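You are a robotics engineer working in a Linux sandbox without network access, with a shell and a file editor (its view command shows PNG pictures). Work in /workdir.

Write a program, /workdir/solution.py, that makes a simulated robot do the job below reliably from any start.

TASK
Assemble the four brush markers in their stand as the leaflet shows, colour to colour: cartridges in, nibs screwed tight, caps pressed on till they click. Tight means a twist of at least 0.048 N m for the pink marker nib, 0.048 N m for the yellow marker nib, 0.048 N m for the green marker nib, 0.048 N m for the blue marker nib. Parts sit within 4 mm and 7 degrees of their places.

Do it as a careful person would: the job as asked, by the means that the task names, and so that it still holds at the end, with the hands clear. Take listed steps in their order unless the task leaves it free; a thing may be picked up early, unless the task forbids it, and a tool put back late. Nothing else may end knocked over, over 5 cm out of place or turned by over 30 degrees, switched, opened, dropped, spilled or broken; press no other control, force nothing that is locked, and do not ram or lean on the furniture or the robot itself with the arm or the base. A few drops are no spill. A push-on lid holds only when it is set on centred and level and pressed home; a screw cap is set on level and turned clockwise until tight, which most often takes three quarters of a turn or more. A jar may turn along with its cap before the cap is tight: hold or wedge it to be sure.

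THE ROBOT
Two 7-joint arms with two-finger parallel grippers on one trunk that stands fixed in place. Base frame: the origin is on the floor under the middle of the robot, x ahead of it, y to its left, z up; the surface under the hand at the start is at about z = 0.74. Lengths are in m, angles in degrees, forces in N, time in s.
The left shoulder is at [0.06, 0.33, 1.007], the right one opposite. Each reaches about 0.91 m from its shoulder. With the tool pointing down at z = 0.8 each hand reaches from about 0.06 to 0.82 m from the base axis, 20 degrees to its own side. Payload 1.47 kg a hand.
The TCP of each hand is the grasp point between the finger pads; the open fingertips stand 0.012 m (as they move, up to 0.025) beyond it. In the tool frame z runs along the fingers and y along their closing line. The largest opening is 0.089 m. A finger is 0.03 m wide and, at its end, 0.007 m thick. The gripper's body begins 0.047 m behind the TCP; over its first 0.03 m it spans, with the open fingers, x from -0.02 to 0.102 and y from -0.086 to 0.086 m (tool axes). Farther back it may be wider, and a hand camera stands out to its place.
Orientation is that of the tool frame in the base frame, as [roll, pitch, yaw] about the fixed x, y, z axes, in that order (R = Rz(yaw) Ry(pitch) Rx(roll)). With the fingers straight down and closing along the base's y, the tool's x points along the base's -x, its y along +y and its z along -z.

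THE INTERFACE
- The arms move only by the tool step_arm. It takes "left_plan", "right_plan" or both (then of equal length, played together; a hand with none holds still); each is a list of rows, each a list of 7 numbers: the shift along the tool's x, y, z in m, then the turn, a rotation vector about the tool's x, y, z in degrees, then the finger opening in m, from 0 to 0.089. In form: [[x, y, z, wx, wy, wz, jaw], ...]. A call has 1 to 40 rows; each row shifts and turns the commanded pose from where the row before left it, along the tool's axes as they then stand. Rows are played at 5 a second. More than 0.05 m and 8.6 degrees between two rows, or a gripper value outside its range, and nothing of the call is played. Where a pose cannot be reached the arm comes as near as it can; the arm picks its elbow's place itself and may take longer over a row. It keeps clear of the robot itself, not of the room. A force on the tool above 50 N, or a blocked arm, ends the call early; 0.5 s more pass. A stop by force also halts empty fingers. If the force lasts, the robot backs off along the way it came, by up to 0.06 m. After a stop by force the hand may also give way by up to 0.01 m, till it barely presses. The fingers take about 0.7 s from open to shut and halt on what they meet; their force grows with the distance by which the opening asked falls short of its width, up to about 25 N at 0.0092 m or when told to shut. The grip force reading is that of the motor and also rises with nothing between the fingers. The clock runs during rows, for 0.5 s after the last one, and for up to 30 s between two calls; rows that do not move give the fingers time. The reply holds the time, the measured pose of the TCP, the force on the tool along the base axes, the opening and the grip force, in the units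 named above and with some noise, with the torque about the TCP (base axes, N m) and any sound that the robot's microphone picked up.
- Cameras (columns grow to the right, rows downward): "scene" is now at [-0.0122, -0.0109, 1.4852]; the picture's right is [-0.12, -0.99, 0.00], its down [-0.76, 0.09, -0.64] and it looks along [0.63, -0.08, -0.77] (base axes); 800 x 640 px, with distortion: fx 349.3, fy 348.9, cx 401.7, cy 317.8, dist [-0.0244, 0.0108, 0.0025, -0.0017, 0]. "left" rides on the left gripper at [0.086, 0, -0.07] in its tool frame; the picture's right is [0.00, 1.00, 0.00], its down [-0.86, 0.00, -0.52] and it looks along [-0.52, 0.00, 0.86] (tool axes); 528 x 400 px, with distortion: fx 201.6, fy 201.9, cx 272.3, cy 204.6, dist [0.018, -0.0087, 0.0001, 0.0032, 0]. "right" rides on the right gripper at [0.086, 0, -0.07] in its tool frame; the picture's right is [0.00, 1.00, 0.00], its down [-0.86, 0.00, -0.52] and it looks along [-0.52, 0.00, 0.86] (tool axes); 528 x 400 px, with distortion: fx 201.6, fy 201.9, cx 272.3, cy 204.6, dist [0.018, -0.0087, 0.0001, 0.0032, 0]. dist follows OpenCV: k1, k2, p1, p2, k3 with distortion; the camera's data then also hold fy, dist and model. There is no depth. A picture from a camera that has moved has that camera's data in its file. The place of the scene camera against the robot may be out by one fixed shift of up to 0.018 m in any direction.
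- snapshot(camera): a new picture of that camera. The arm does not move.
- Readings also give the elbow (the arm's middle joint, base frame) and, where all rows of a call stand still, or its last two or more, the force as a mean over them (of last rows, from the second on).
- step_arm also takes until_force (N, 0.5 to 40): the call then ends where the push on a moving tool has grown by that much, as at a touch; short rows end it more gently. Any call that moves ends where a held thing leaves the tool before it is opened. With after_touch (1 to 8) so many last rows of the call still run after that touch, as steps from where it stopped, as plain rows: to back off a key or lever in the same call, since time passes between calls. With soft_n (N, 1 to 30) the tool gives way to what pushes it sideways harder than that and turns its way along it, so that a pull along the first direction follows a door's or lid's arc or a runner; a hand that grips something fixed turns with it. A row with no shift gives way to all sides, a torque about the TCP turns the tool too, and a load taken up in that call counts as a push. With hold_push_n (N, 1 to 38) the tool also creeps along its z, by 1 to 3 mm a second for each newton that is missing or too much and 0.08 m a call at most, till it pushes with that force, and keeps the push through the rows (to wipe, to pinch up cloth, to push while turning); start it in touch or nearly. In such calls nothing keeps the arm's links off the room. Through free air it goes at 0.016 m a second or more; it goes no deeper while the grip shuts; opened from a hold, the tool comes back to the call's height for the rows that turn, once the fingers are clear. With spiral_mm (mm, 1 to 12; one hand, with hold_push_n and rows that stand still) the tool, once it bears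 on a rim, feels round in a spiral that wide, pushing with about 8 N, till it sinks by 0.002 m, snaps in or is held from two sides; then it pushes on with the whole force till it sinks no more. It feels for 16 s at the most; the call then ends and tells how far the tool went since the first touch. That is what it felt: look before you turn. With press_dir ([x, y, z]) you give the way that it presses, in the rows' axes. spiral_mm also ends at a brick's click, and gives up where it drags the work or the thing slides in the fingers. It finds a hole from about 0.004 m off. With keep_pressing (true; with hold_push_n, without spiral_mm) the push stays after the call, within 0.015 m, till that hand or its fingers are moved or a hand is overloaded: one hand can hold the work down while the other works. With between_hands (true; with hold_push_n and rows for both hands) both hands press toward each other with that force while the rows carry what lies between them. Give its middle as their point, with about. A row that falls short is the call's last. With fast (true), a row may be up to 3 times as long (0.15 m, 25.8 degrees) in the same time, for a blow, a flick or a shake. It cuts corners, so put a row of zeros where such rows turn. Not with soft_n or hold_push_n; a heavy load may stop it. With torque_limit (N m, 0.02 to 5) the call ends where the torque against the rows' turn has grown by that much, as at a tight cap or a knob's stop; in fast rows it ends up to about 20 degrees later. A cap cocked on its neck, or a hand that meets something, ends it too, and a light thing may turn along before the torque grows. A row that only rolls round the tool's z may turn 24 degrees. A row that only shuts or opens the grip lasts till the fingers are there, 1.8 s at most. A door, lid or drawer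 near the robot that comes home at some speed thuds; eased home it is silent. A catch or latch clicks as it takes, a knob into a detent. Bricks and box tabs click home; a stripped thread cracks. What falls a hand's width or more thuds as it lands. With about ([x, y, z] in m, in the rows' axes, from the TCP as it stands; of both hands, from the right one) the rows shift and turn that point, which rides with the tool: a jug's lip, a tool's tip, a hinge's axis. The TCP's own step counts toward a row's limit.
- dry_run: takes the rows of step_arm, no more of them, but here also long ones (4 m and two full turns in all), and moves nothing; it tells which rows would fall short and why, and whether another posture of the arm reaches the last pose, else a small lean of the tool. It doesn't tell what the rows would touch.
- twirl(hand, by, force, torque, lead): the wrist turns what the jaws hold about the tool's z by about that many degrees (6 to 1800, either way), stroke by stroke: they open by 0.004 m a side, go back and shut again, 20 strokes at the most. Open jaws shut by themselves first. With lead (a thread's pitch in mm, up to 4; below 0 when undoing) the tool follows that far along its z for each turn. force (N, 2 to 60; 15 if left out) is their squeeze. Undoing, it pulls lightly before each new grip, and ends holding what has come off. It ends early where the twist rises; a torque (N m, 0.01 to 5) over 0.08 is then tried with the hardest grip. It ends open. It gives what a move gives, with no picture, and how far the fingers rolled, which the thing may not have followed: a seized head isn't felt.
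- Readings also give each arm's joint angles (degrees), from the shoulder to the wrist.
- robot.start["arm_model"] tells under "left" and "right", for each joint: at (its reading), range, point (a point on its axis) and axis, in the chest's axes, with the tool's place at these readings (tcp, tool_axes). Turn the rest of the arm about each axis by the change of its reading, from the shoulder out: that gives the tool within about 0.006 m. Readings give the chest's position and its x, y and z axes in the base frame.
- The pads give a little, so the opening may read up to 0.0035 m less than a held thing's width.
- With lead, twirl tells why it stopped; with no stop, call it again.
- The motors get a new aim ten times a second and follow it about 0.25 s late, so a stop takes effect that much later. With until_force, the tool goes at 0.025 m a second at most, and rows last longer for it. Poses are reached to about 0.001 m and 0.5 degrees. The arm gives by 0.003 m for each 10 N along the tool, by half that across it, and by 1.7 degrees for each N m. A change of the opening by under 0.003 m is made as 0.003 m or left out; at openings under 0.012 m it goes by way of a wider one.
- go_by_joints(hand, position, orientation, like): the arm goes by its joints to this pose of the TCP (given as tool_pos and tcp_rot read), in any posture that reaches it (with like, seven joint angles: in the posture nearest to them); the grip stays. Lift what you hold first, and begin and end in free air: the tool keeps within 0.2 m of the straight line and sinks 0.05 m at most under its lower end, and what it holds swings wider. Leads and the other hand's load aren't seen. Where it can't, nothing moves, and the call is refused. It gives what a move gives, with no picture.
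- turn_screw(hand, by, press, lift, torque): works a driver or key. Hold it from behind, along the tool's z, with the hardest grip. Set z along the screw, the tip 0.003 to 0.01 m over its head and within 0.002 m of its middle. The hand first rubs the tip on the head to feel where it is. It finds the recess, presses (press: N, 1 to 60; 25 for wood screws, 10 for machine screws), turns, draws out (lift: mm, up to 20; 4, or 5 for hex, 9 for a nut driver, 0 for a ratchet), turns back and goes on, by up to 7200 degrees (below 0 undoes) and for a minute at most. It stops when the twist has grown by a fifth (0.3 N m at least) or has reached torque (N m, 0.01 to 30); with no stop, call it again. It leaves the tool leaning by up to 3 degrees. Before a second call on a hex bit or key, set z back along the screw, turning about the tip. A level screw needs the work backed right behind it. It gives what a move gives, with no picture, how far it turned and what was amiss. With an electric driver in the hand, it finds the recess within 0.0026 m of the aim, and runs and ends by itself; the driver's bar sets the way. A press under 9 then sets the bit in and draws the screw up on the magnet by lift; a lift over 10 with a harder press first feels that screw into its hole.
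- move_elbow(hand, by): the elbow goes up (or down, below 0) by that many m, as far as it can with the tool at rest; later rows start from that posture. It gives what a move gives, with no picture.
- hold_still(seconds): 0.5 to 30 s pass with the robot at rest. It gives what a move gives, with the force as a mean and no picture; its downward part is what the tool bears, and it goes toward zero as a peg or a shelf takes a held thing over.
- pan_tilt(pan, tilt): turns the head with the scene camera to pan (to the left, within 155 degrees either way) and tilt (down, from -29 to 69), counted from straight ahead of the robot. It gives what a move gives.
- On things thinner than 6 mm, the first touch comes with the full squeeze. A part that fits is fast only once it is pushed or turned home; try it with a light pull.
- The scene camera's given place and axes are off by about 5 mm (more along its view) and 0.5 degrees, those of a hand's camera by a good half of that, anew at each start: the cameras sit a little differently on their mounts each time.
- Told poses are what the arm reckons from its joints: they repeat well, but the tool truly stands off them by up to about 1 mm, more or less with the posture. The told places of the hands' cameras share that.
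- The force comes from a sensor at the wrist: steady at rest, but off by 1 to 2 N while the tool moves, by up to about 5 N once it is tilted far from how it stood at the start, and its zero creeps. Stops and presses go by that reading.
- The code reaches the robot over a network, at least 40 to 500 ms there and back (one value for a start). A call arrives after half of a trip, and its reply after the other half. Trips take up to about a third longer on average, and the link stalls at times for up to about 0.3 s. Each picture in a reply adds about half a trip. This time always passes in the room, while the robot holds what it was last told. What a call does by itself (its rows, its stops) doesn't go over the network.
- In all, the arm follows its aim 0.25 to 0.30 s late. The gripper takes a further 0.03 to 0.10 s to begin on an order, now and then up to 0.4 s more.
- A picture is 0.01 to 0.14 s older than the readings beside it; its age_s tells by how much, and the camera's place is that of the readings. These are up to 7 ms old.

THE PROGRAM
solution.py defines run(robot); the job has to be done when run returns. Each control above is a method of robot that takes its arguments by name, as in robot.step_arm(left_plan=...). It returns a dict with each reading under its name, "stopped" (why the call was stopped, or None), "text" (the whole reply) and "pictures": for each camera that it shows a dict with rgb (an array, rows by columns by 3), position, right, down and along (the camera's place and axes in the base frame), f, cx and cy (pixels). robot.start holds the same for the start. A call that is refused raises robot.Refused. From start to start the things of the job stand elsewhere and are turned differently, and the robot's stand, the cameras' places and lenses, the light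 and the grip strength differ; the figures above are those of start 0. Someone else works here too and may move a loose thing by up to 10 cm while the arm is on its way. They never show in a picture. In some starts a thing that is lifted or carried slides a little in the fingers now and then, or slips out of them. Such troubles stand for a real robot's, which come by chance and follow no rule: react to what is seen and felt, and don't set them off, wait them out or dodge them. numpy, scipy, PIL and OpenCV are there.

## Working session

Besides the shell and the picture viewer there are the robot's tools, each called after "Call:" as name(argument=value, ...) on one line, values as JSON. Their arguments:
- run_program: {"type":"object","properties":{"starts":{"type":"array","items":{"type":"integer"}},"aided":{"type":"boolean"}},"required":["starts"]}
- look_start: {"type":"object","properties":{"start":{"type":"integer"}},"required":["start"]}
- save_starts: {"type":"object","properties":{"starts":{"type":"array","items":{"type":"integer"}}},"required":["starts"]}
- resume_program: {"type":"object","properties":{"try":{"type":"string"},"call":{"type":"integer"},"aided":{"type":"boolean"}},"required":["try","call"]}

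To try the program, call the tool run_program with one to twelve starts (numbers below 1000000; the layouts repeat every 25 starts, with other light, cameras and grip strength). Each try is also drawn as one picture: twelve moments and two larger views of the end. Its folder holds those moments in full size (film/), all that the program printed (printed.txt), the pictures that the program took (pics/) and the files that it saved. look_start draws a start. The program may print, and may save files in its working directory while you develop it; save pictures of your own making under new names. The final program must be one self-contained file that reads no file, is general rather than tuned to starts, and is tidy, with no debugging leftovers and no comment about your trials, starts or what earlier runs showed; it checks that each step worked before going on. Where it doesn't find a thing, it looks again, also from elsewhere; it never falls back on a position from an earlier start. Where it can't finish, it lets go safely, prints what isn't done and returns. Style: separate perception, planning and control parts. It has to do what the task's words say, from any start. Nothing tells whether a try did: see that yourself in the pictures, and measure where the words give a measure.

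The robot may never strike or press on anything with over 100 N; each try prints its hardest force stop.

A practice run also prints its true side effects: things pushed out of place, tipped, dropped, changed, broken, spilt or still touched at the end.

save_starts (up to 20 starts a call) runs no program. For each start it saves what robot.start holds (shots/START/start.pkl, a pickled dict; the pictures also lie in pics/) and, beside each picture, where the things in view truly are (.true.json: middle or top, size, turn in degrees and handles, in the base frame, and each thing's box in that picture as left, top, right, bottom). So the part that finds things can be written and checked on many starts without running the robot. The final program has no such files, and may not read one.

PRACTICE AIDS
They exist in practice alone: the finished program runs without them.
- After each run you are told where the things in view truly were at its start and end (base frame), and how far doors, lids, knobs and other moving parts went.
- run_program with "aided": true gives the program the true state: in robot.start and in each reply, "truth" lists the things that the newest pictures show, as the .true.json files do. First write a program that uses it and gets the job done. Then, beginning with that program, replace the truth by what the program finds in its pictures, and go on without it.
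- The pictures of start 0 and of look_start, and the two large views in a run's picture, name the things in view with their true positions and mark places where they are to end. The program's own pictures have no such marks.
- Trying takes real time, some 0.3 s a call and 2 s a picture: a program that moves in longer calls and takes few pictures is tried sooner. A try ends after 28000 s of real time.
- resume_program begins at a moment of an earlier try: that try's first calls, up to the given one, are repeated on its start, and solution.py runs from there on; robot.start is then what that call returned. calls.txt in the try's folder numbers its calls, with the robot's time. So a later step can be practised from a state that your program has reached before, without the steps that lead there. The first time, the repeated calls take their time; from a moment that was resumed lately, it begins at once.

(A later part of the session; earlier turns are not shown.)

Call:
run_program(starts=[337,340,342,343,346,348,352,355], aided=true)

```text
start 337: the program ran to its end; ended at 2061 s after 1453 calls; force stops 0; side effects: mr refill pink on the floor; picture: runs/039_start337/film.png
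truly, at the start (base frame, m): marker stand middle [0.631, -0.016, 0.759], turned -103.0 degrees; pink marker barrel middle [0.708, 0.335, 0.785], turned -90.0 degrees; pink ink cartridge middle [0.593, 0.275, 0.775], turned -90.0 degrees; yellow marker barrel middle [0.708, 0.215, 0.785], turned -90.0 degrees; yellow ink cartridge middle [0.593, 0.335, 0.775], turned -90.0 degrees; green marker barrel middle [0.708, 0.395, 0.785], turned -90.0 degrees; green ink cartridge middle [0.593, 0.215, 0.775], turned -90.0 degrees; blue marker barrel middle [0.708, 0.275, 0.785], turned -90.0 degrees; blue ink cartridge middle [0.593, 0.395, 0.775], turned -90.0 degrees; pink marker nib middle [0.724, -0.285, 0.759], turned 114.0 degrees; pink marker cap middle [0.732, -0.331, 0.759], turned 97.0 degrees; yellow marker nib middle [0.587, -0.244, 0.778], turned -94.0 degrees; yellow marker cap middle [0.655, -0.439, 0.759], turned -67.0 degrees; green marker nib middle [0.668, -0.383, 0.759], turned -11.0 degrees; green marker cap middle [0.623, -0.282, 0.759], turned 89.0 degrees; blue marker nib middle [0.742, -0.432, 0.759], turned 164.0 degrees
truly, at the end (base frame, m): marker stand middle [0.631, -0.016, 0.759], turned -103.0 degrees; pink marker barrel middle [0.661, 0.076, 0.793], turned -115.0 degrees; pink ink cartridge middle [0.3, 0.166, 0.006], turned 99.0 degrees; yellow marker barrel middle [0.647, 0.014, 0.793], turned -111.0 degrees; green marker barrel middle [0.632, -0.048, 0.793], turned -140.0 degrees; blue marker barrel middle [0.618, -0.111, 0.793], turned -125.0 degrees; pink marker nib middle [0.724, -0.285, 0.759], turned 114.0 degrees; pink marker cap middle [0.732, -0.331, 0.759], turned 97.0 degrees; yellow marker nib middle [0.647, 0.014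, 0.858], turned -145.0 degrees; yellow marker cap middle [0.647, 0.014, 0.876], turned 150.0 degrees; green marker nib middle [0.632, -0.048, 0.858], turned 111.0 degrees; green marker cap middle [0.632, -0.048, 0.876], turned 138.0 degrees; blue marker nib middle [0.618, -0.111, 0.858], turned -126.0 degrees; blue marker cap middle [0.618, -0.111, 0.876], turned -90.0 degrees
15 Not done: pink: cartridge in; pink: nib set on; pink: nib screwed tight; pink: cap set on; pink: cap

start 340: the program ran to its end; ended at 2494 s after 1914 calls; force stops 0; side effects: none; picture: runs/039_start340/film.png
truly, at the start (base frame, m): marker stand middle [0.668, -0.005, 0.759], turned -90.0 degrees; pink marker barrel middle [0.708, 0.335, 0.785], turned -90.0 degrees; pink ink cartridge middle [0.593, 0.275, 0.775], turned -90.0 degrees; yellow marker barrel middle [0.708, 0.215, 0.785], turned -90.0 degrees; yellow ink cartridge middle [0.593, 0.335, 0.775], turned -90.0 degrees; green marker barrel middle [0.708, 0.395, 0.785], turned -90.0 degrees; green ink cartridge middle [0.593, 0.215, 0.775], turned -90.0 degrees; blue marker barrel middle [0.708, 0.275, 0.785], turned -90.0 degrees; blue ink cartridge middle [0.593, 0.395, 0.775], turned -90.0 degrees; pink marker nib middle [0.552, -0.314, 0.759], turned -91.0 degrees; pink marker cap middle [0.562, -0.379, 0.759], turned -136.0 degrees; yellow marker nib middle [0.575, -0.247, 0.759], turned -147.0 degrees; yellow marker cap middle [0.643, -0.392, 0.759], turned 113.0 degrees; green marker nib middle [0.764, -0.235, 0.759], turned -113.0 degrees; green marker cap middle [0.78, -0.392, 0.759], turned -4.0 degrees; blue marker nib middle [0.587, -0.313, 0.759], turned -95.0 degrees
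truly, at the end (base frame, m): marker stand middle [0.668, -0.005, 0.759], turned -90.0 degrees; pink marker barrel middle [0.676, 0.091, 0.793], turned -116.0 degrees; yellow marker barrel middle [0.676, 0.027, 0.793], turned -108.0 degrees; green marker barrel middle [0.676, -0.037, 0.793], turned 81.0 degrees; blue marker barrel middle [0.676, -0.101, 0.793], turned -155.0 degrees; pink marker nib middle [0.676, 0.091, 0.858], turned -173.0 degrees; pink marker cap middle [0.728, 0.07, 0.75], turned 1.0 degrees; yellow marker nib middle [0.676, 0.027, 0.858], turned -135.0 degrees; yellow marker cap middle [0.676, 0.027, 0.876], turned -139.0 degrees; green marker nib middle [0.676, -0.037, 0.858], turned -178.0 degrees; green marker cap middle [0.676, -0.037, 0.876], turned -112.0 degrees; blue marker nib middle [0.676, -0.101, 0.858], turned 161.0 degrees; blue marker cap middle [0.676, -0.101, 0.876], turned -113.0 degrees
17 Not done: pink: cap set on; pink: cap pressed home

start 342: the program ran to its end; ended at 2555 s after 1975 calls; force stops 0; side effects: mr cap pink on the floor; picture: runs/039_start342/film.png
truly, at the start (base frame, m): marker stand middle [0.637, -0.031, 0.759], turned -98.0 degrees; pink marker barrel middle [0.708, 0.335, 0.785], turned -90.0 degrees; pink ink cartridge middle [0.593, 0.275, 0.775], turned -90.0 degrees; yellow marker barrel middle [0.708, 0.215, 0.785], turned -90.0 degrees; yellow ink cartridge middle [0.593, 0.335, 0.775], turned -90.0 degrees; green marker barrel middle [0.708, 0.395, 0.785], turned -90.0 degrees; green ink cartridge middle [0.593, 0.215, 0.775], turned -90.0 degrees; blue marker barrel middle [0.708, 0.275, 0.785], turned -90.0 degrees; blue ink cartridge middle [0.593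, 0.395, 0.775], turned -90.0 degrees; pink marker nib middle [0.733, -0.301, 0.759], turned 30.0 degrees; pink marker cap middle [0.642, -0.273, 0.759], turned -1.0 degrees; yellow marker nib middle [0.537, -0.299, 0.759], turned -126.0 degrees; yellow marker cap middle [0.651, -0.343, 0.759], turned 36.0 degrees; green marker nib middle [0.748, -0.513, 0.749], turned -50.0 degrees; green marker cap middle [0.748, -0.351, 0.759], turned -24.0 degrees; blue marker nib middle [0.581, -0.402, 0.759], turned 45.0 degrees
truly, at the end (base frame, m): marker stand middle [0.637, -0.031, 0.759], turned -98.0 degrees; pink marker barrel middle [0.658, 0.063, 0.793], turned -116.0 degrees; yellow marker barrel middle [0.649, -0.001, 0.793], turned -103.0 degrees; green marker barrel middle [0.64, -0.064, 0.793], turned -134.0 degrees; blue marker barrel middle [0.631, -0.127, 0.793], turned -172.0 degrees; pink marker nib middle [0.658, 0.063, 0.858], turned 168.0 degrees; pink marker cap middle [0.426, 0.301, 0.01], turned -98.0 degrees; yellow marker nib middle [0.649, -0.001, 0.858], turned 160.0 degrees; yellow marker cap middle [0.649, -0.001, 0.876], turned -173.0 degrees; green marker nib middle [0.64, -0.064, 0.858], turned 68.0 degrees; green marker cap middle [0.64, -0.064, 0.876], turned -71.0 degrees; blue marker nib middle [0.631, -0.127, 0.858], turned -3.0 degrees; blue marker cap middle [0.631, -0.127, 0.876], turned 95.0 degrees
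18 Not done: pink: cap set on; pink: cap pressed home

start 343: the program ran to its end; ended at 2187 s after 1464 calls; force stops 0; side effects: none; picture: runs/039_start343/film.png
truly, at the start (base frame, m): marker stand middle [0.593, 0.023, 0.759], turned -86.0 degrees; pink marker barrel middle [0.658, 0.385, 0.785], turned -90.0 degrees; pink ink cartridge middle [0.543, 0.325, 0.775], turned -90.0 degrees; yellow marker barrel middle [0.658, 0.265, 0.785], turned -90.0 degrees; yellow ink cartridge middle [0.543, 0.385, 0.775], turned -90.0 degrees; green marker barrel middle [0.658, 0.445, 0.785], turned -90.0 degrees; green ink cartridge middle [0.543, 0.265, 0.775], turned -90.0 degrees; blue marker barrel middle [0.658, 0.325, 0.785], turned -90.0 degrees; blue ink cartridge middle [0.543, 0.445, 0.775], turned -90.0 degrees; pink marker nib middle [0.622, -0.192, 0.759], turned -174.0 degrees; pink marker cap middle [0.644, -0.316, 0.759], turned -169.0 degrees; yellow marker nib middle [0.621, -0.262, 0.759], turned 166.0 degrees; yellow marker cap middle [0.72, -0.251, 0.759], turned -145.0 degrees; green marker nib middle [0.59, -0.384, 0.759], turned -177.0 degrees; green marker cap middle [0.732, -0.381, 0.759], turned 148.0 degrees; blue marker nib middle [0.514, -0.369, 0.759], turned 107.0 degrees
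truly, at the end (base frame, m): marker stand middle [0.593, 0.023, 0.759], turned -86.0 degrees; pink marker barrel middle [0.594, 0.12, 0.793], turned -125.0 degrees; yellow marker barrel middle [0.598, 0.056, 0.793], turned 93.0 degrees; green marker barrel middle [0.602, -0.008, 0.793], turned -164.0 degrees; blue marker barrel middle [0.607, -0.072, 0.793], turned 165.0 degrees; pink marker nib middle [0.594, 0.12, 0.858], turned -142.0 degrees; pink marker cap middle [0.594, 0.12, 0.876], turned -152.0 degrees; yellow marker nib middle [0.598, 0.056, 0.858], turned 169.0 degrees; yellow marker cap middle [0.598, 0.056, 0.876], turned 19.0 degrees; green marker nib middle [0.602, -0.008, 0.858], turned 173.0 degrees; green marker cap middle [0.602, -0.008, 0.876], turned 163.0 degrees; blue marker nib middle [0.607, -0.072, 0.858], turned -101.0 degrees; blue marker cap middle [0.607, -0.072, 0.876], turned -82.0 degrees; barrel board middle [0.603, 0.355, 0.75], turned -90.0 degrees
7 All four markers are assembled.

start 346: the program ran to its end; ended at 3244 s after 1936 calls; force stops 0; side effects: none; picture: runs/039_start346/film.png
truly, at the start (base frame, m): marker stand middle [0.544, -0.057, 0.759], turned -89.0 degrees; pink marker barrel middle [0.608, 0.285, 0.785], turned -90.0 degrees; pink ink cartridge middle [0.493, 0.225, 0.775], turned -90.0 degrees; yellow marker barrel middle [0.608, 0.165, 0.785], turned -90.0 degrees; yellow ink cartridge middle [0.493, 0.285, 0.775], turned -90.0 degrees; green marker barrel middle [0.608, 0.345, 0.785], turned -90.0 degrees; green ink cartridge middle [0.493, 0.165, 0.775], turned -90.0 degrees; blue marker barrel middle [0.608, 0.225, 0.785], turned -90.0 degrees; blue ink cartridge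 middle [0.493, 0.345, 0.775], turned -90.0 degrees; pink marker nib middle [0.559, -0.403, 0.759], turned 85.0 degrees; pink marker cap middle [0.549, -0.358, 0.759], turned -92.0 degrees; yellow marker nib middle [0.441, -0.431, 0.759], turned 32.0 degrees; yellow marker cap middle [0.545, -0.286, 0.759], turned 153.0 degrees; green marker nib middle [0.513, -0.415, 0.759], turned 51.0 degrees; green marker cap middle [0.652, -0.357, 0.759], turned 24.0 degrees; blue marker nib middle [0.494, -0.48, 0.759], turned 71.0 degrees
truly, at the end (base frame, m): marker stand middle [0.544, -0.057, 0.759], turned -89.0 degrees; pink marker barrel middle [0.549, 0.039, 0.793], turned -124.0 degrees; yellow marker barrel middle [0.551, -0.025, 0.793], turned -122.0 degrees; green marker barrel middle [0.553, -0.089, 0.793], turned -161.0 degrees; blue marker barrel middle [0.554, -0.153, 0.793], turned -108.0 degrees; pink marker nib middle [0.549, 0.039, 0.858], turned 4.0 degrees; pink marker cap middle [0.549, 0.039, 0.876], turned 169.0 degrees; yellow marker nib middle [0.551, -0.025, 0.858], turned 160.0 degrees; yellow marker cap middle [0.181, 0.103, 0.056], turned -84.0 degrees; green marker nib middle [0.553, -0.089, 0.858], turned -101.0 degrees; green marker cap middle [0.553, -0.089, 0.876], turned -169.0 degrees; blue marker nib middle [0.554, -0.153, 0.858], turned -111.0 degrees; blue marker cap middle [0.554, -0.153, 0.876], turned -71.0 degrees; nib board middle [0.543, -0.359, 0.748], turned -92.0 degrees; barrel board middle [0.553, 0.255, 0.75], turned -90.0 degrees
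16 Not done: yellow: cap set on; yellow: cap pressed home

start 348: the program ran to its end; ended at 2344 s after 1617 calls; force stops 0; side effects: mr barrel green on the floor; picture: runs/039_start348/film.png
truly, at the start (base frame, m): marker stand middle [0.673, -0.007, 0.759], turned -90.0 degrees; pink marker barrel middle [0.758, 0.335, 0.785], turned -90.0 degrees; pink ink cartridge middle [0.643, 0.275, 0.775], turned -90.0 degrees; yellow marker barrel middle [0.758, 0.215, 0.785], turned -90.0 degrees; yellow ink cartridge middle [0.643, 0.335, 0.775], turned -90.0 degrees; green marker barrel middle [0.758, 0.395, 0.785], turned -90.0 degrees; green ink cartridge middle [0.643, 0.215, 0.775], turned -90.0 degrees; blue marker barrel middle [0.758, 0.275, 0.785], turned -90.0 degrees; blue ink cartridge middle [0.643, 0.395, 0.775], turned -90.0 degrees; pink marker nib middle [0.656, -0.305, 0.759], turned -168.0 degrees; pink marker cap middle [0.687, -0.395, 0.759], turned -165.0 degrees; yellow marker nib middle [0.743, -0.25, 0.759], turned -156.0 degrees; yellow marker cap middle [0.812, -0.397, 0.759], turned -31.0 degrees; green marker nib middle [0.699, -0.351, 0.759], turned -179.0 degrees; green marker cap middle [0.804, -0.314, 0.759], turned 80.0 degrees; blue marker nib middle [0.723, -0.431, 0.759], turned 26.0 degrees
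truly, at the end (base frame, m): marker stand middle [0.673, -0.007, 0.759], turned -90.0 degrees; pink marker barrel middle [0.68, 0.089, 0.793], turned -114.0 degrees; yellow marker barrel middle [0.681, 0.025, 0.793], turned -111.0 degrees; green marker barrel middle [0.361, 0.117, 0.01], turned 158.0 degrees; green ink cartridge middle [0.643, 0.215, 0.775], turned -90.0 degrees; blue marker barrel middle [0.681, -0.103, 0.793], turned -109.0 degrees; pink marker nib middle [0.68, 0.089, 0.858], turned 169.0 degrees; pink marker cap middle [0.68, 0.089, 0.876], turned -159.0 degrees; yellow marker nib middle [0.681, 0.025, 0.858], turned -2.0 degrees; yellow marker cap middle [0.68, 0.025, 0.876], turned -97.0 degrees; green marker nib middle [0.699, -0.349, 0.759], turned 99.0 degrees; green marker cap middle [0.802, -0.314, 0.759], turned 165.0 degrees; blue marker nib middle [0.681, -0.103, 0.858], turned -100.0 degrees; blue marker cap middle [0.681, -0.103, 0.876], turned -89.0 degrees
15 Not done: green: barrel in the stand; green: cartridge in; green: nib set on; green: nib screwed tig

start 352: the program ran to its end; ended at 2395 s after 1421 calls; force stops 0; side effects: none; picture: runs/039_start352/film.png
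truly, at the start (base frame, m): marker stand middle [0.554, -0.057, 0.759], turned -88.0 degrees; pink marker barrel middle [0.608, 0.285, 0.785], turned -90.0 degrees; pink ink cartridge middle [0.493, 0.225, 0.775], turned -90.0 degrees; yellow marker barrel middle [0.608, 0.165, 0.785], turned -90.0 degrees; yellow ink cartridge middle [0.493, 0.285, 0.775], turned -90.0 degrees; green marker barrel middle [0.608, 0.345, 0.785], turned -90.0 degrees; green ink cartridge middle [0.493, 0.165, 0.775], turned -90.0 degrees; blue marker barrel middle [0.608, 0.225, 0.785], turned -90.0 degrees; blue ink cartridge middle [0.493, 0.345, 0.775], turned -90.0 degrees; pink marker nib middle [0.437, -0.457, 0.759], turned 49.0 degrees; pink marker cap middle [0.533, -0.431, 0.759], turned 59.0 degrees; yellow marker nib middle [0.649, -0.359, 0.759], turned -157.0 degrees; yellow marker cap middle [0.484, -0.473, 0.759], turned 174.0 degrees; green marker nib middle [0.605, -0.384, 0.759], turned -154.0 degrees; green marker cap middle [0.518, -0.296, 0.759], turned 45.0 degrees; blue marker nib middle [0.49, -0.432, 0.759], turned -137.0 degrees
truly, at the end (base frame, m): marker stand middle [0.554, -0.057, 0.759], turned -88.0 degrees; pink marker barrel middle [0.559, 0.039, 0.793], turned -124.0 degrees; yellow marker barrel middle [0.561, -0.025, 0.793], turned -122.0 degrees; green marker barrel middle [0.563, -0.089, 0.793], turned -165.0 degrees; blue marker barrel middle [0.565, -0.153, 0.793], turned -151.0 degrees; pink marker nib middle [0.559, 0.039, 0.858], turned -170.0 degrees; pink marker cap middle [0.559, 0.039, 0.876], turned -179.0 degrees; yellow marker nib middle [0.561, -0.025, 0.858], turned -164.0 degrees; yellow marker cap middle [0.561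, -0.025, 0.876], turned 172.0 degrees; green marker nib middle [0.563, -0.089, 0.858], turned -92.0 degrees; green marker cap middle [0.563, -0.089, 0.876], turned -57.0 degrees; blue marker nib middle [0.565, -0.153, 0.858], turned 76.0 degrees; blue marker cap middle [0.565, -0.153, 0.876], turned -168.0 degrees; nib board middle [0.537, -0.35, 0.748], turned -88.0 degrees; barrel board middle [0.553, 0.255, 0.75], turned -90.0 degrees
8 All four markers are assembled.

start 355: the program ran to its end; ended at 2006 s after 1409 calls; force stops 0; side effects: none; picture: runs/039_start355/film.png
truly, at the start (base frame, m): marker stand middle [0.509, -0.081, 0.759], turned -89.0 degrees; pink marker barrel middle [0.558, 0.285, 0.785], turned -90.0 degrees; pink ink cartridge middle [0.443, 0.225, 0.775], turned -90.0 degrees; yellow marker barrel middle [0.558, 0.165, 0.785], turned -90.0 degrees; yellow ink cartridge middle [0.443, 0.285, 0.775], turned -90.0 degrees; green marker barrel middle [0.558, 0.345, 0.785], turned -90.0 degrees; green ink cartridge middle [0.443, 0.165, 0.775], turned -90.0 degrees; blue marker barrel middle [0.558, 0.225, 0.785], turned -90.0 degrees; blue ink cartridge middle [0.443, 0.345, 0.775], turned -90.0 degrees; pink marker nib middle [0.593, -0.432, 0.759], turned -156.0 degrees; pink marker cap middle [0.492, -0.302, 0.759], turned 66.0 degrees; yellow marker nib middle [0.617, -0.386, 0.759], turned 161.0 degrees; yellow marker cap middle [0.388, -0.301, 0.759], turned -15.0 degrees; green marker nib middle [0.409, -0.451, 0.759], turned -1.0 degrees; green marker cap middle [0.408, -0.34, 0.759], turned -135.0 degrees; blue marker nib middle [0.636, -0.477, 0.759], turned 146.0 degrees
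truly, at the end (base frame, m): marker stand middle [0.509, -0.081, 0.759], turned -89.0 degrees; pink marker barrel middle [0.515, 0.016, 0.793], turned -128.0 degrees; yellow marker barrel middle [0.516, -0.048, 0.793], turned -79.0 degrees; green marker barrel middle [0.518, -0.113, 0.793], turned -79.0 degrees; blue marker barrel middle [0.519, -0.176, 0.793], turned -33.0 degrees; pink marker nib middle [0.515, 0.016, 0.858], turned 123.0 degrees; pink marker cap middle [0.515, 0.016, 0.876], turned 167.0 degrees; yellow marker nib middle [0.516, -0.048, 0.858], turned -70.0 degrees; yellow marker cap middle [0.516, -0.048, 0.876], turned 171.0 degrees; green marker nib middle [0.518, -0.113, 0.858], turned -88.0 degrees; green marker cap middle [0.518, -0.113, 0.876], turned 16.0 degrees; blue marker nib middle [0.519, -0.176, 0.858], turned -82.0 degrees; blue marker cap middle [0.519, -0.176, 0.876], turned -79.0 degrees; nib board middle [0.503, -0.365, 0.748], turned -90.0 degrees; barrel board middle [0.503, 0.255, 0.75], turned -90.0 degrees
6 All four markers are assembled.
```

```bash
cd /workdir/runs; for r in 039_*; do echo == $r; grep -B1 -A0 '^INJECT' $r/log.txt | grep -v '^--' | cut -c1-130 | sed 's/ F \[.*//' | paste - - ; done
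```

```text
== 039_start337
  #139  190.2 st l n2 [606.3   3.1 915.8] q [  9  31  29  90 -23  55  35]	INJECT barrel in the stand green drop
  #280  397.9 go l n0 [625.5 176.6 982.9] q [  94   21  -78  122  167   10 -141]	INJECT cartridge in pink drop
  #414  579.1 st l n2 [663.9  -0.1 931.7] q [ 26  41   2  66   6  66 -45]	INJECT cartridge in green drop
  #985 1360.5 go r n0 [618.4 -36.4 947.5] q [ 97  62 -70 100 -26  46 106]	INJECT nib set on green drop
== 039_start340
  #132  173.3 st l n4 [619.4 -49.2 915.4] q [30 36  6 78 -3 57 -5]	INJECT barrel in the stand green drop
  #321  425.1 go l n0 [634.  182.9 946.6] q [ 36  26 -31  90  22  67 -89]	INJECT cartridge in yellow drop
  #410  541.2 st l n2 [679.2  19.5 934.5] q [ 26  40   0  68   3  62 -15]	INJECT cartridge in green drop
  #706  926.5 go r n0 [657.6 -31.7 932.6] q [  31   30   12  105 -102   63  132]	INJECT nib set on green drop
  #1143 1562.0 go r n0 [678.3 -26.4 966.3] q [  9  26  22 118  12 -25 -30]	INJECT cap set on pink drop
== 039_start342
  #89  115.4 st l n4 [707.4 217.2 903.5] q [ 30  38 -31  82  29  60 -52]	INJECT barrel in the stand yellow drop
  #300  396.1 st l n2 [680.6  47.7 930.8] q [ 40  43 -29  67  29  70 -61]	INJECT cartridge in yellow drop
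  #427  562.7 st l n2 [598.4 -74.3 932.8] q [ 34  29   6  89 -18  45  40]	INJECT cartridge in blue drop
  #837 1070.0 go r n0 [ 607.7 -274.6  924.3] q [ -15   22   15   98   19   67 -117]	INJECT nib set on blue drop
  #1355 1830.7 st r n4 [529.6  67.  942.9] q [ 35  36  15 130  20 -71 -14]	INJECT cap set on pink drop
== 039_start343
  #99  141.0 go l n0 [624.9 161.4 939.7] q [-27  28  54  99 -34  60  54]	INJECT barrel in the stand yellow drop
  #337  479.6 st l n2 [652.7  73.9 932.2] q [ 22  37  -4  71  13  72 -95]	INJECT cartridge in yellow drop
  #489  696.8 go l n0 [527.2 200.2 954.6] q [ 24   4  -4 115 -10  62  91]	INJECT cartridge in blue drop
  #695  990.1 st r n3 [ 634.7 -257.8  848.1] q [ -39   36   54  107  -40   48 -151]	INJECT nib set on yellow drop
  #1278 1927.6 st r n4 [490.8 124.2 941.6] q [ 66  52   6  91  75 -75 -37]	INJECT cap set on yellow drop
== 039_start346
  #174  288.8 st l n4 [606.9 224.4 902.3] q [-14  17  30 110 -20  49  57]	INJECT barrel in the stand blue drop
  #325  551.1 st l n2 [506.3   8.  934.4] q [ 34  13  -1 107  11  55 -63]	INJECT cartridge in yellow drop
  #467  780.3 st l n2 [539.4 -33.4 934.9] q [  8  23  34  99 -21  53  31]	INJECT cartridge in green drop
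  #627 1057.1 go r n0 [ 498.2 -201.8  950.4] q [-25   9  64 122 -53  77  23]	INJECT nib set on pink drop
  #1339 2328.0 st r n4 [459.3  61.4 957.7] q [ 65  46   9 100  84 -83 -35]	INJECT cap set on yellow drop
== 039_start348
  #127  170.3 go l n0 [671.7  79.1 941.5] q [17 32  7 80 -4 58 -3]	INJECT barrel in the stand green drop
  #907 1321.3 st l n4 [643.3 391.3 905.7] q [ -6  30  10  87 -25  71 117]	INJECT cartridge in blue drop
  #1062 1528.8 st r n2 [601.5 127.5 941.5] q [ 67  47 -13  82 -83  70 127]	INJECT nib set on yellow drop
  #1522 2217.9 go r n0 [672.6   7.1 960.9] q [   1   31   20  100   96   44 -130]	INJECT cap set on yellow drop
== 039_start352
  #176  283.4 go l n0 [ 562.3 -150.6  916.1] q [ 21  46  37  69 -30  64  19]	INJECT barrel in the stand blue drop
  #234  384.6 st l n2 [509.   65.1 916.1] q [ 37   9 -10 116  12  50 -60]	INJECT cartridge in pink drop
  #401  665.1 st l n4 [490.  164.1 906.1] q [ -5  -3  28 133  -7  42  42]	INJECT cartridge in green drop
  #706 1153.0 go r n0 [ 486.7 -384.6  861.4] q [ 36  19 -48 116  16  69  10]	INJECT nib set on blue drop
  #1282 2173.9 go r n0 [ 565.3 -236.4  939.3] q [ -24   36   30   81   14   93 -135]	INJECT cap set on blue drop
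== 039_start355
  #87  116.7 st l n4 [558.8 162.4 898.7] q [  6  20  17 103 -15  65 135]	INJECT barrel in the stand yellow drop
  #316  435.4 go l n0 [480.8 119.5 951.1] q [  29    3   -5  115    8   65 -113]	INJECT cartridge in yellow drop
  #452  619.9 go l n0 [ 516.2 -175.4  934.5] q [ 14  40  49  85 -46  54  45]	INJECT cartridge in blue drop
  #604  834.3 st r n2 [456.8 127.8 887.7] q [ 72  49   1  85 -76  94 136]	INJECT nib set on pink drop
  #1274 1832.8 go r n0 [ 426.4 -294.1  874.7] q [ -7   0   8 131   9  65 -60]	INJECT cap set on green drop
```

```bash
cd /workdir/runs; for r in 039_*; do echo == $r; grep '^PRINT' $r/log.txt | cut -c7-150 | uniq -c; done
```

```text
== 039_start337
      1 Setback at 'barrel in the stand', green: the green barrel slipped out of the fingers.
      1 Setback at 'cartridge in', pink: the pink cartridge slipped out of the fingers.
      1 Setback at 'cartridge in', pink: the pink cartridge was not found.
      1 Setback at 'cartridge in', green: the green cartridge slipped out of the fingers.
      8 Setback at 'cartridge in', pink: the pink cartridge was not found.
      1 Setback at 'nib set on', green: the green nib slipped out of the fingers.
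      1 The green marker looks 3 steps done, not 2.
      1 Not done: pink: cartridge in; pink: nib set on; pink: nib screwed tight; pink: cap set on; pink: cap pressed home
== 039_start340
      1 Setback at 'barrel in the stand', green: the green barrel slipped out of the fingers.
      1 Setback at 'cartridge in', yellow: the yellow cartridge slipped out of the fingers.
      1 Setback at 'cartridge in', green: the green cartridge slipped out of the fingers.
      1 Setback at 'cartridge in', green: there is no way to take the green cartridge.
      1 Setback at 'nib set on', green: the green nib slipped out of the fingers.
      1 The green marker looks 3 steps done, not 2.
      1 Setback at 'cap set on', pink: the pink cap slipped out of the fingers.
      3 Setback at 'cap set on', pink: there is no way to take the pink cap.
      1 Setback at 'cap set on', pink: the pink cap was not found.
      3 Setback at 'cap set on', pink: there is no way to take the pink cap.
      1 Setback at 'cap set on', pink: the pink cap was not found.
      1 Setback at 'cap set on', pink: there is no way to take the pink cap.
      1 Not done: pink: cap set on; pink: cap pressed home
== 039_start342
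      1 Setback at 'barrel in the stand', yellow: the yellow barrel slipped out of the fingers.
      1 Setback at 'cartridge in', yellow: the yellow cartridge slipped out of the fingers.
      1 Setback at 'cartridge in', blue: the blue cartridge slipped out of the fingers.
      1 Looking again, as the green nib meets nothing at its place.
      1 Setback at 'nib set on', green: the green nib has slid in the fingers.
      1 Setback at 'nib set on', blue: the blue nib slipped out of the fingers.
      1 Setback at 'nib set on', blue: the blue nib has slid in the fingers.
      1 Setback at 'cap set on', pink: the pink cap slipped out of the fingers.
      9 Setback at 'cap set on', pink: the pink cap was not found.
      1 Not done: pink: cap set on; pink: cap pressed home
== 039_start343
      1 Setback at 'barrel in the stand', yellow: the yellow barrel slipped out of the fingers.
      1 Setback at 'cartridge in', yellow: the yellow cartridge slipped out of the fingers.
      1 Setback at 'cartridge in', blue: the blue cartridge slipped out of the fingers.
      1 Setback at 'cartridge in', blue: the blue cartridge has slid in the fingers.
      1 Setback at 'nib set on', yellow: the yellow nib slipped out of the fingers.
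      1 Setback at 'cap set on', yellow: the yellow cap slipped out of the fingers.
      1 All four markers are assembled.
== 039_start346
      1 Setback at 'barrel in the stand', blue: the blue barrel slipped out of the fingers.
      1 Setback at 'cartridge in', yellow: the yellow cartridge slipped out of the fingers.
      1 Setback at 'cartridge in', green: the green cartridge slipped out of the fingers.
      1 Setback at 'cartridge in', green: go_by_joints was refused: it found no way there; nothing moved.
      1 Setback at 'nib set on', pink: the pink nib slipped out of the fingers.
      1 Setback at 'cap set on', yellow: the yellow cap is no longer where it was.
      1 Setback at 'cap set on', yellow: the yellow cap slipped out of the fingers.
      8 Setback at 'cap set on', yellow: the yellow cap was not found.
      1 Not done: yellow: cap set on; yellow: cap pressed home
== 039_start348
      1 Setback at 'barrel in the stand', green: the green barrel slipped out of the fingers.
      9 Setback at 'barrel in the stand', green: the green barrel was not found.
      1 Setback at 'cartridge in', blue: the blue cartridge slipped out of the fingers.
      1 Setback at 'nib set on', yellow: the yellow nib slipped out of the fingers.
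      1 Setback at 'cap set on', yellow: the yellow cap slipped out of the fingers.
      1 The yellow marker looks 5 steps done, not 4.
      1 Not done: green: barrel in the stand; green: cartridge in; green: nib set on; green: nib screwed tight; green: cap set on; green: cap pressed ho
== 039_start352
      1 Setback at 'barrel in the stand', blue: the blue barrel slipped out of the fingers.
      1 The blue marker looks 1 steps done, not 0.
      1 Setback at 'cartridge in', pink: the pink cartridge slipped out of the fingers.
      1 Setback at 'cartridge in', green: the green cartridge slipped out of the fingers.
      1 Setback at 'nib set on', blue: the blue nib slipped out of the fingers.
      1 Setback at 'cap set on', blue: the blue cap slipped out of the fingers.
      1 Setback at 'cap set on', blue: go_by_joints was refused: it found no way there; nothing moved.
      1 All four markers are assembled.
== 039_start355
      1 Setback at 'barrel in the stand', yellow: the yellow barrel slipped out of the fingers.
      1 Setback at 'cartridge in', yellow: the yellow cartridge slipped out of the fingers.
      1 Setback at 'cartridge in', blue: the blue cartridge slipped out of the fingers.
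      1 Setback at 'nib set on', pink: the pink nib slipped out of the fingers.
      1 Setback at 'cap set on', green: the green cap slipped out of the fingers.
      1 All four markers are assembled.
```

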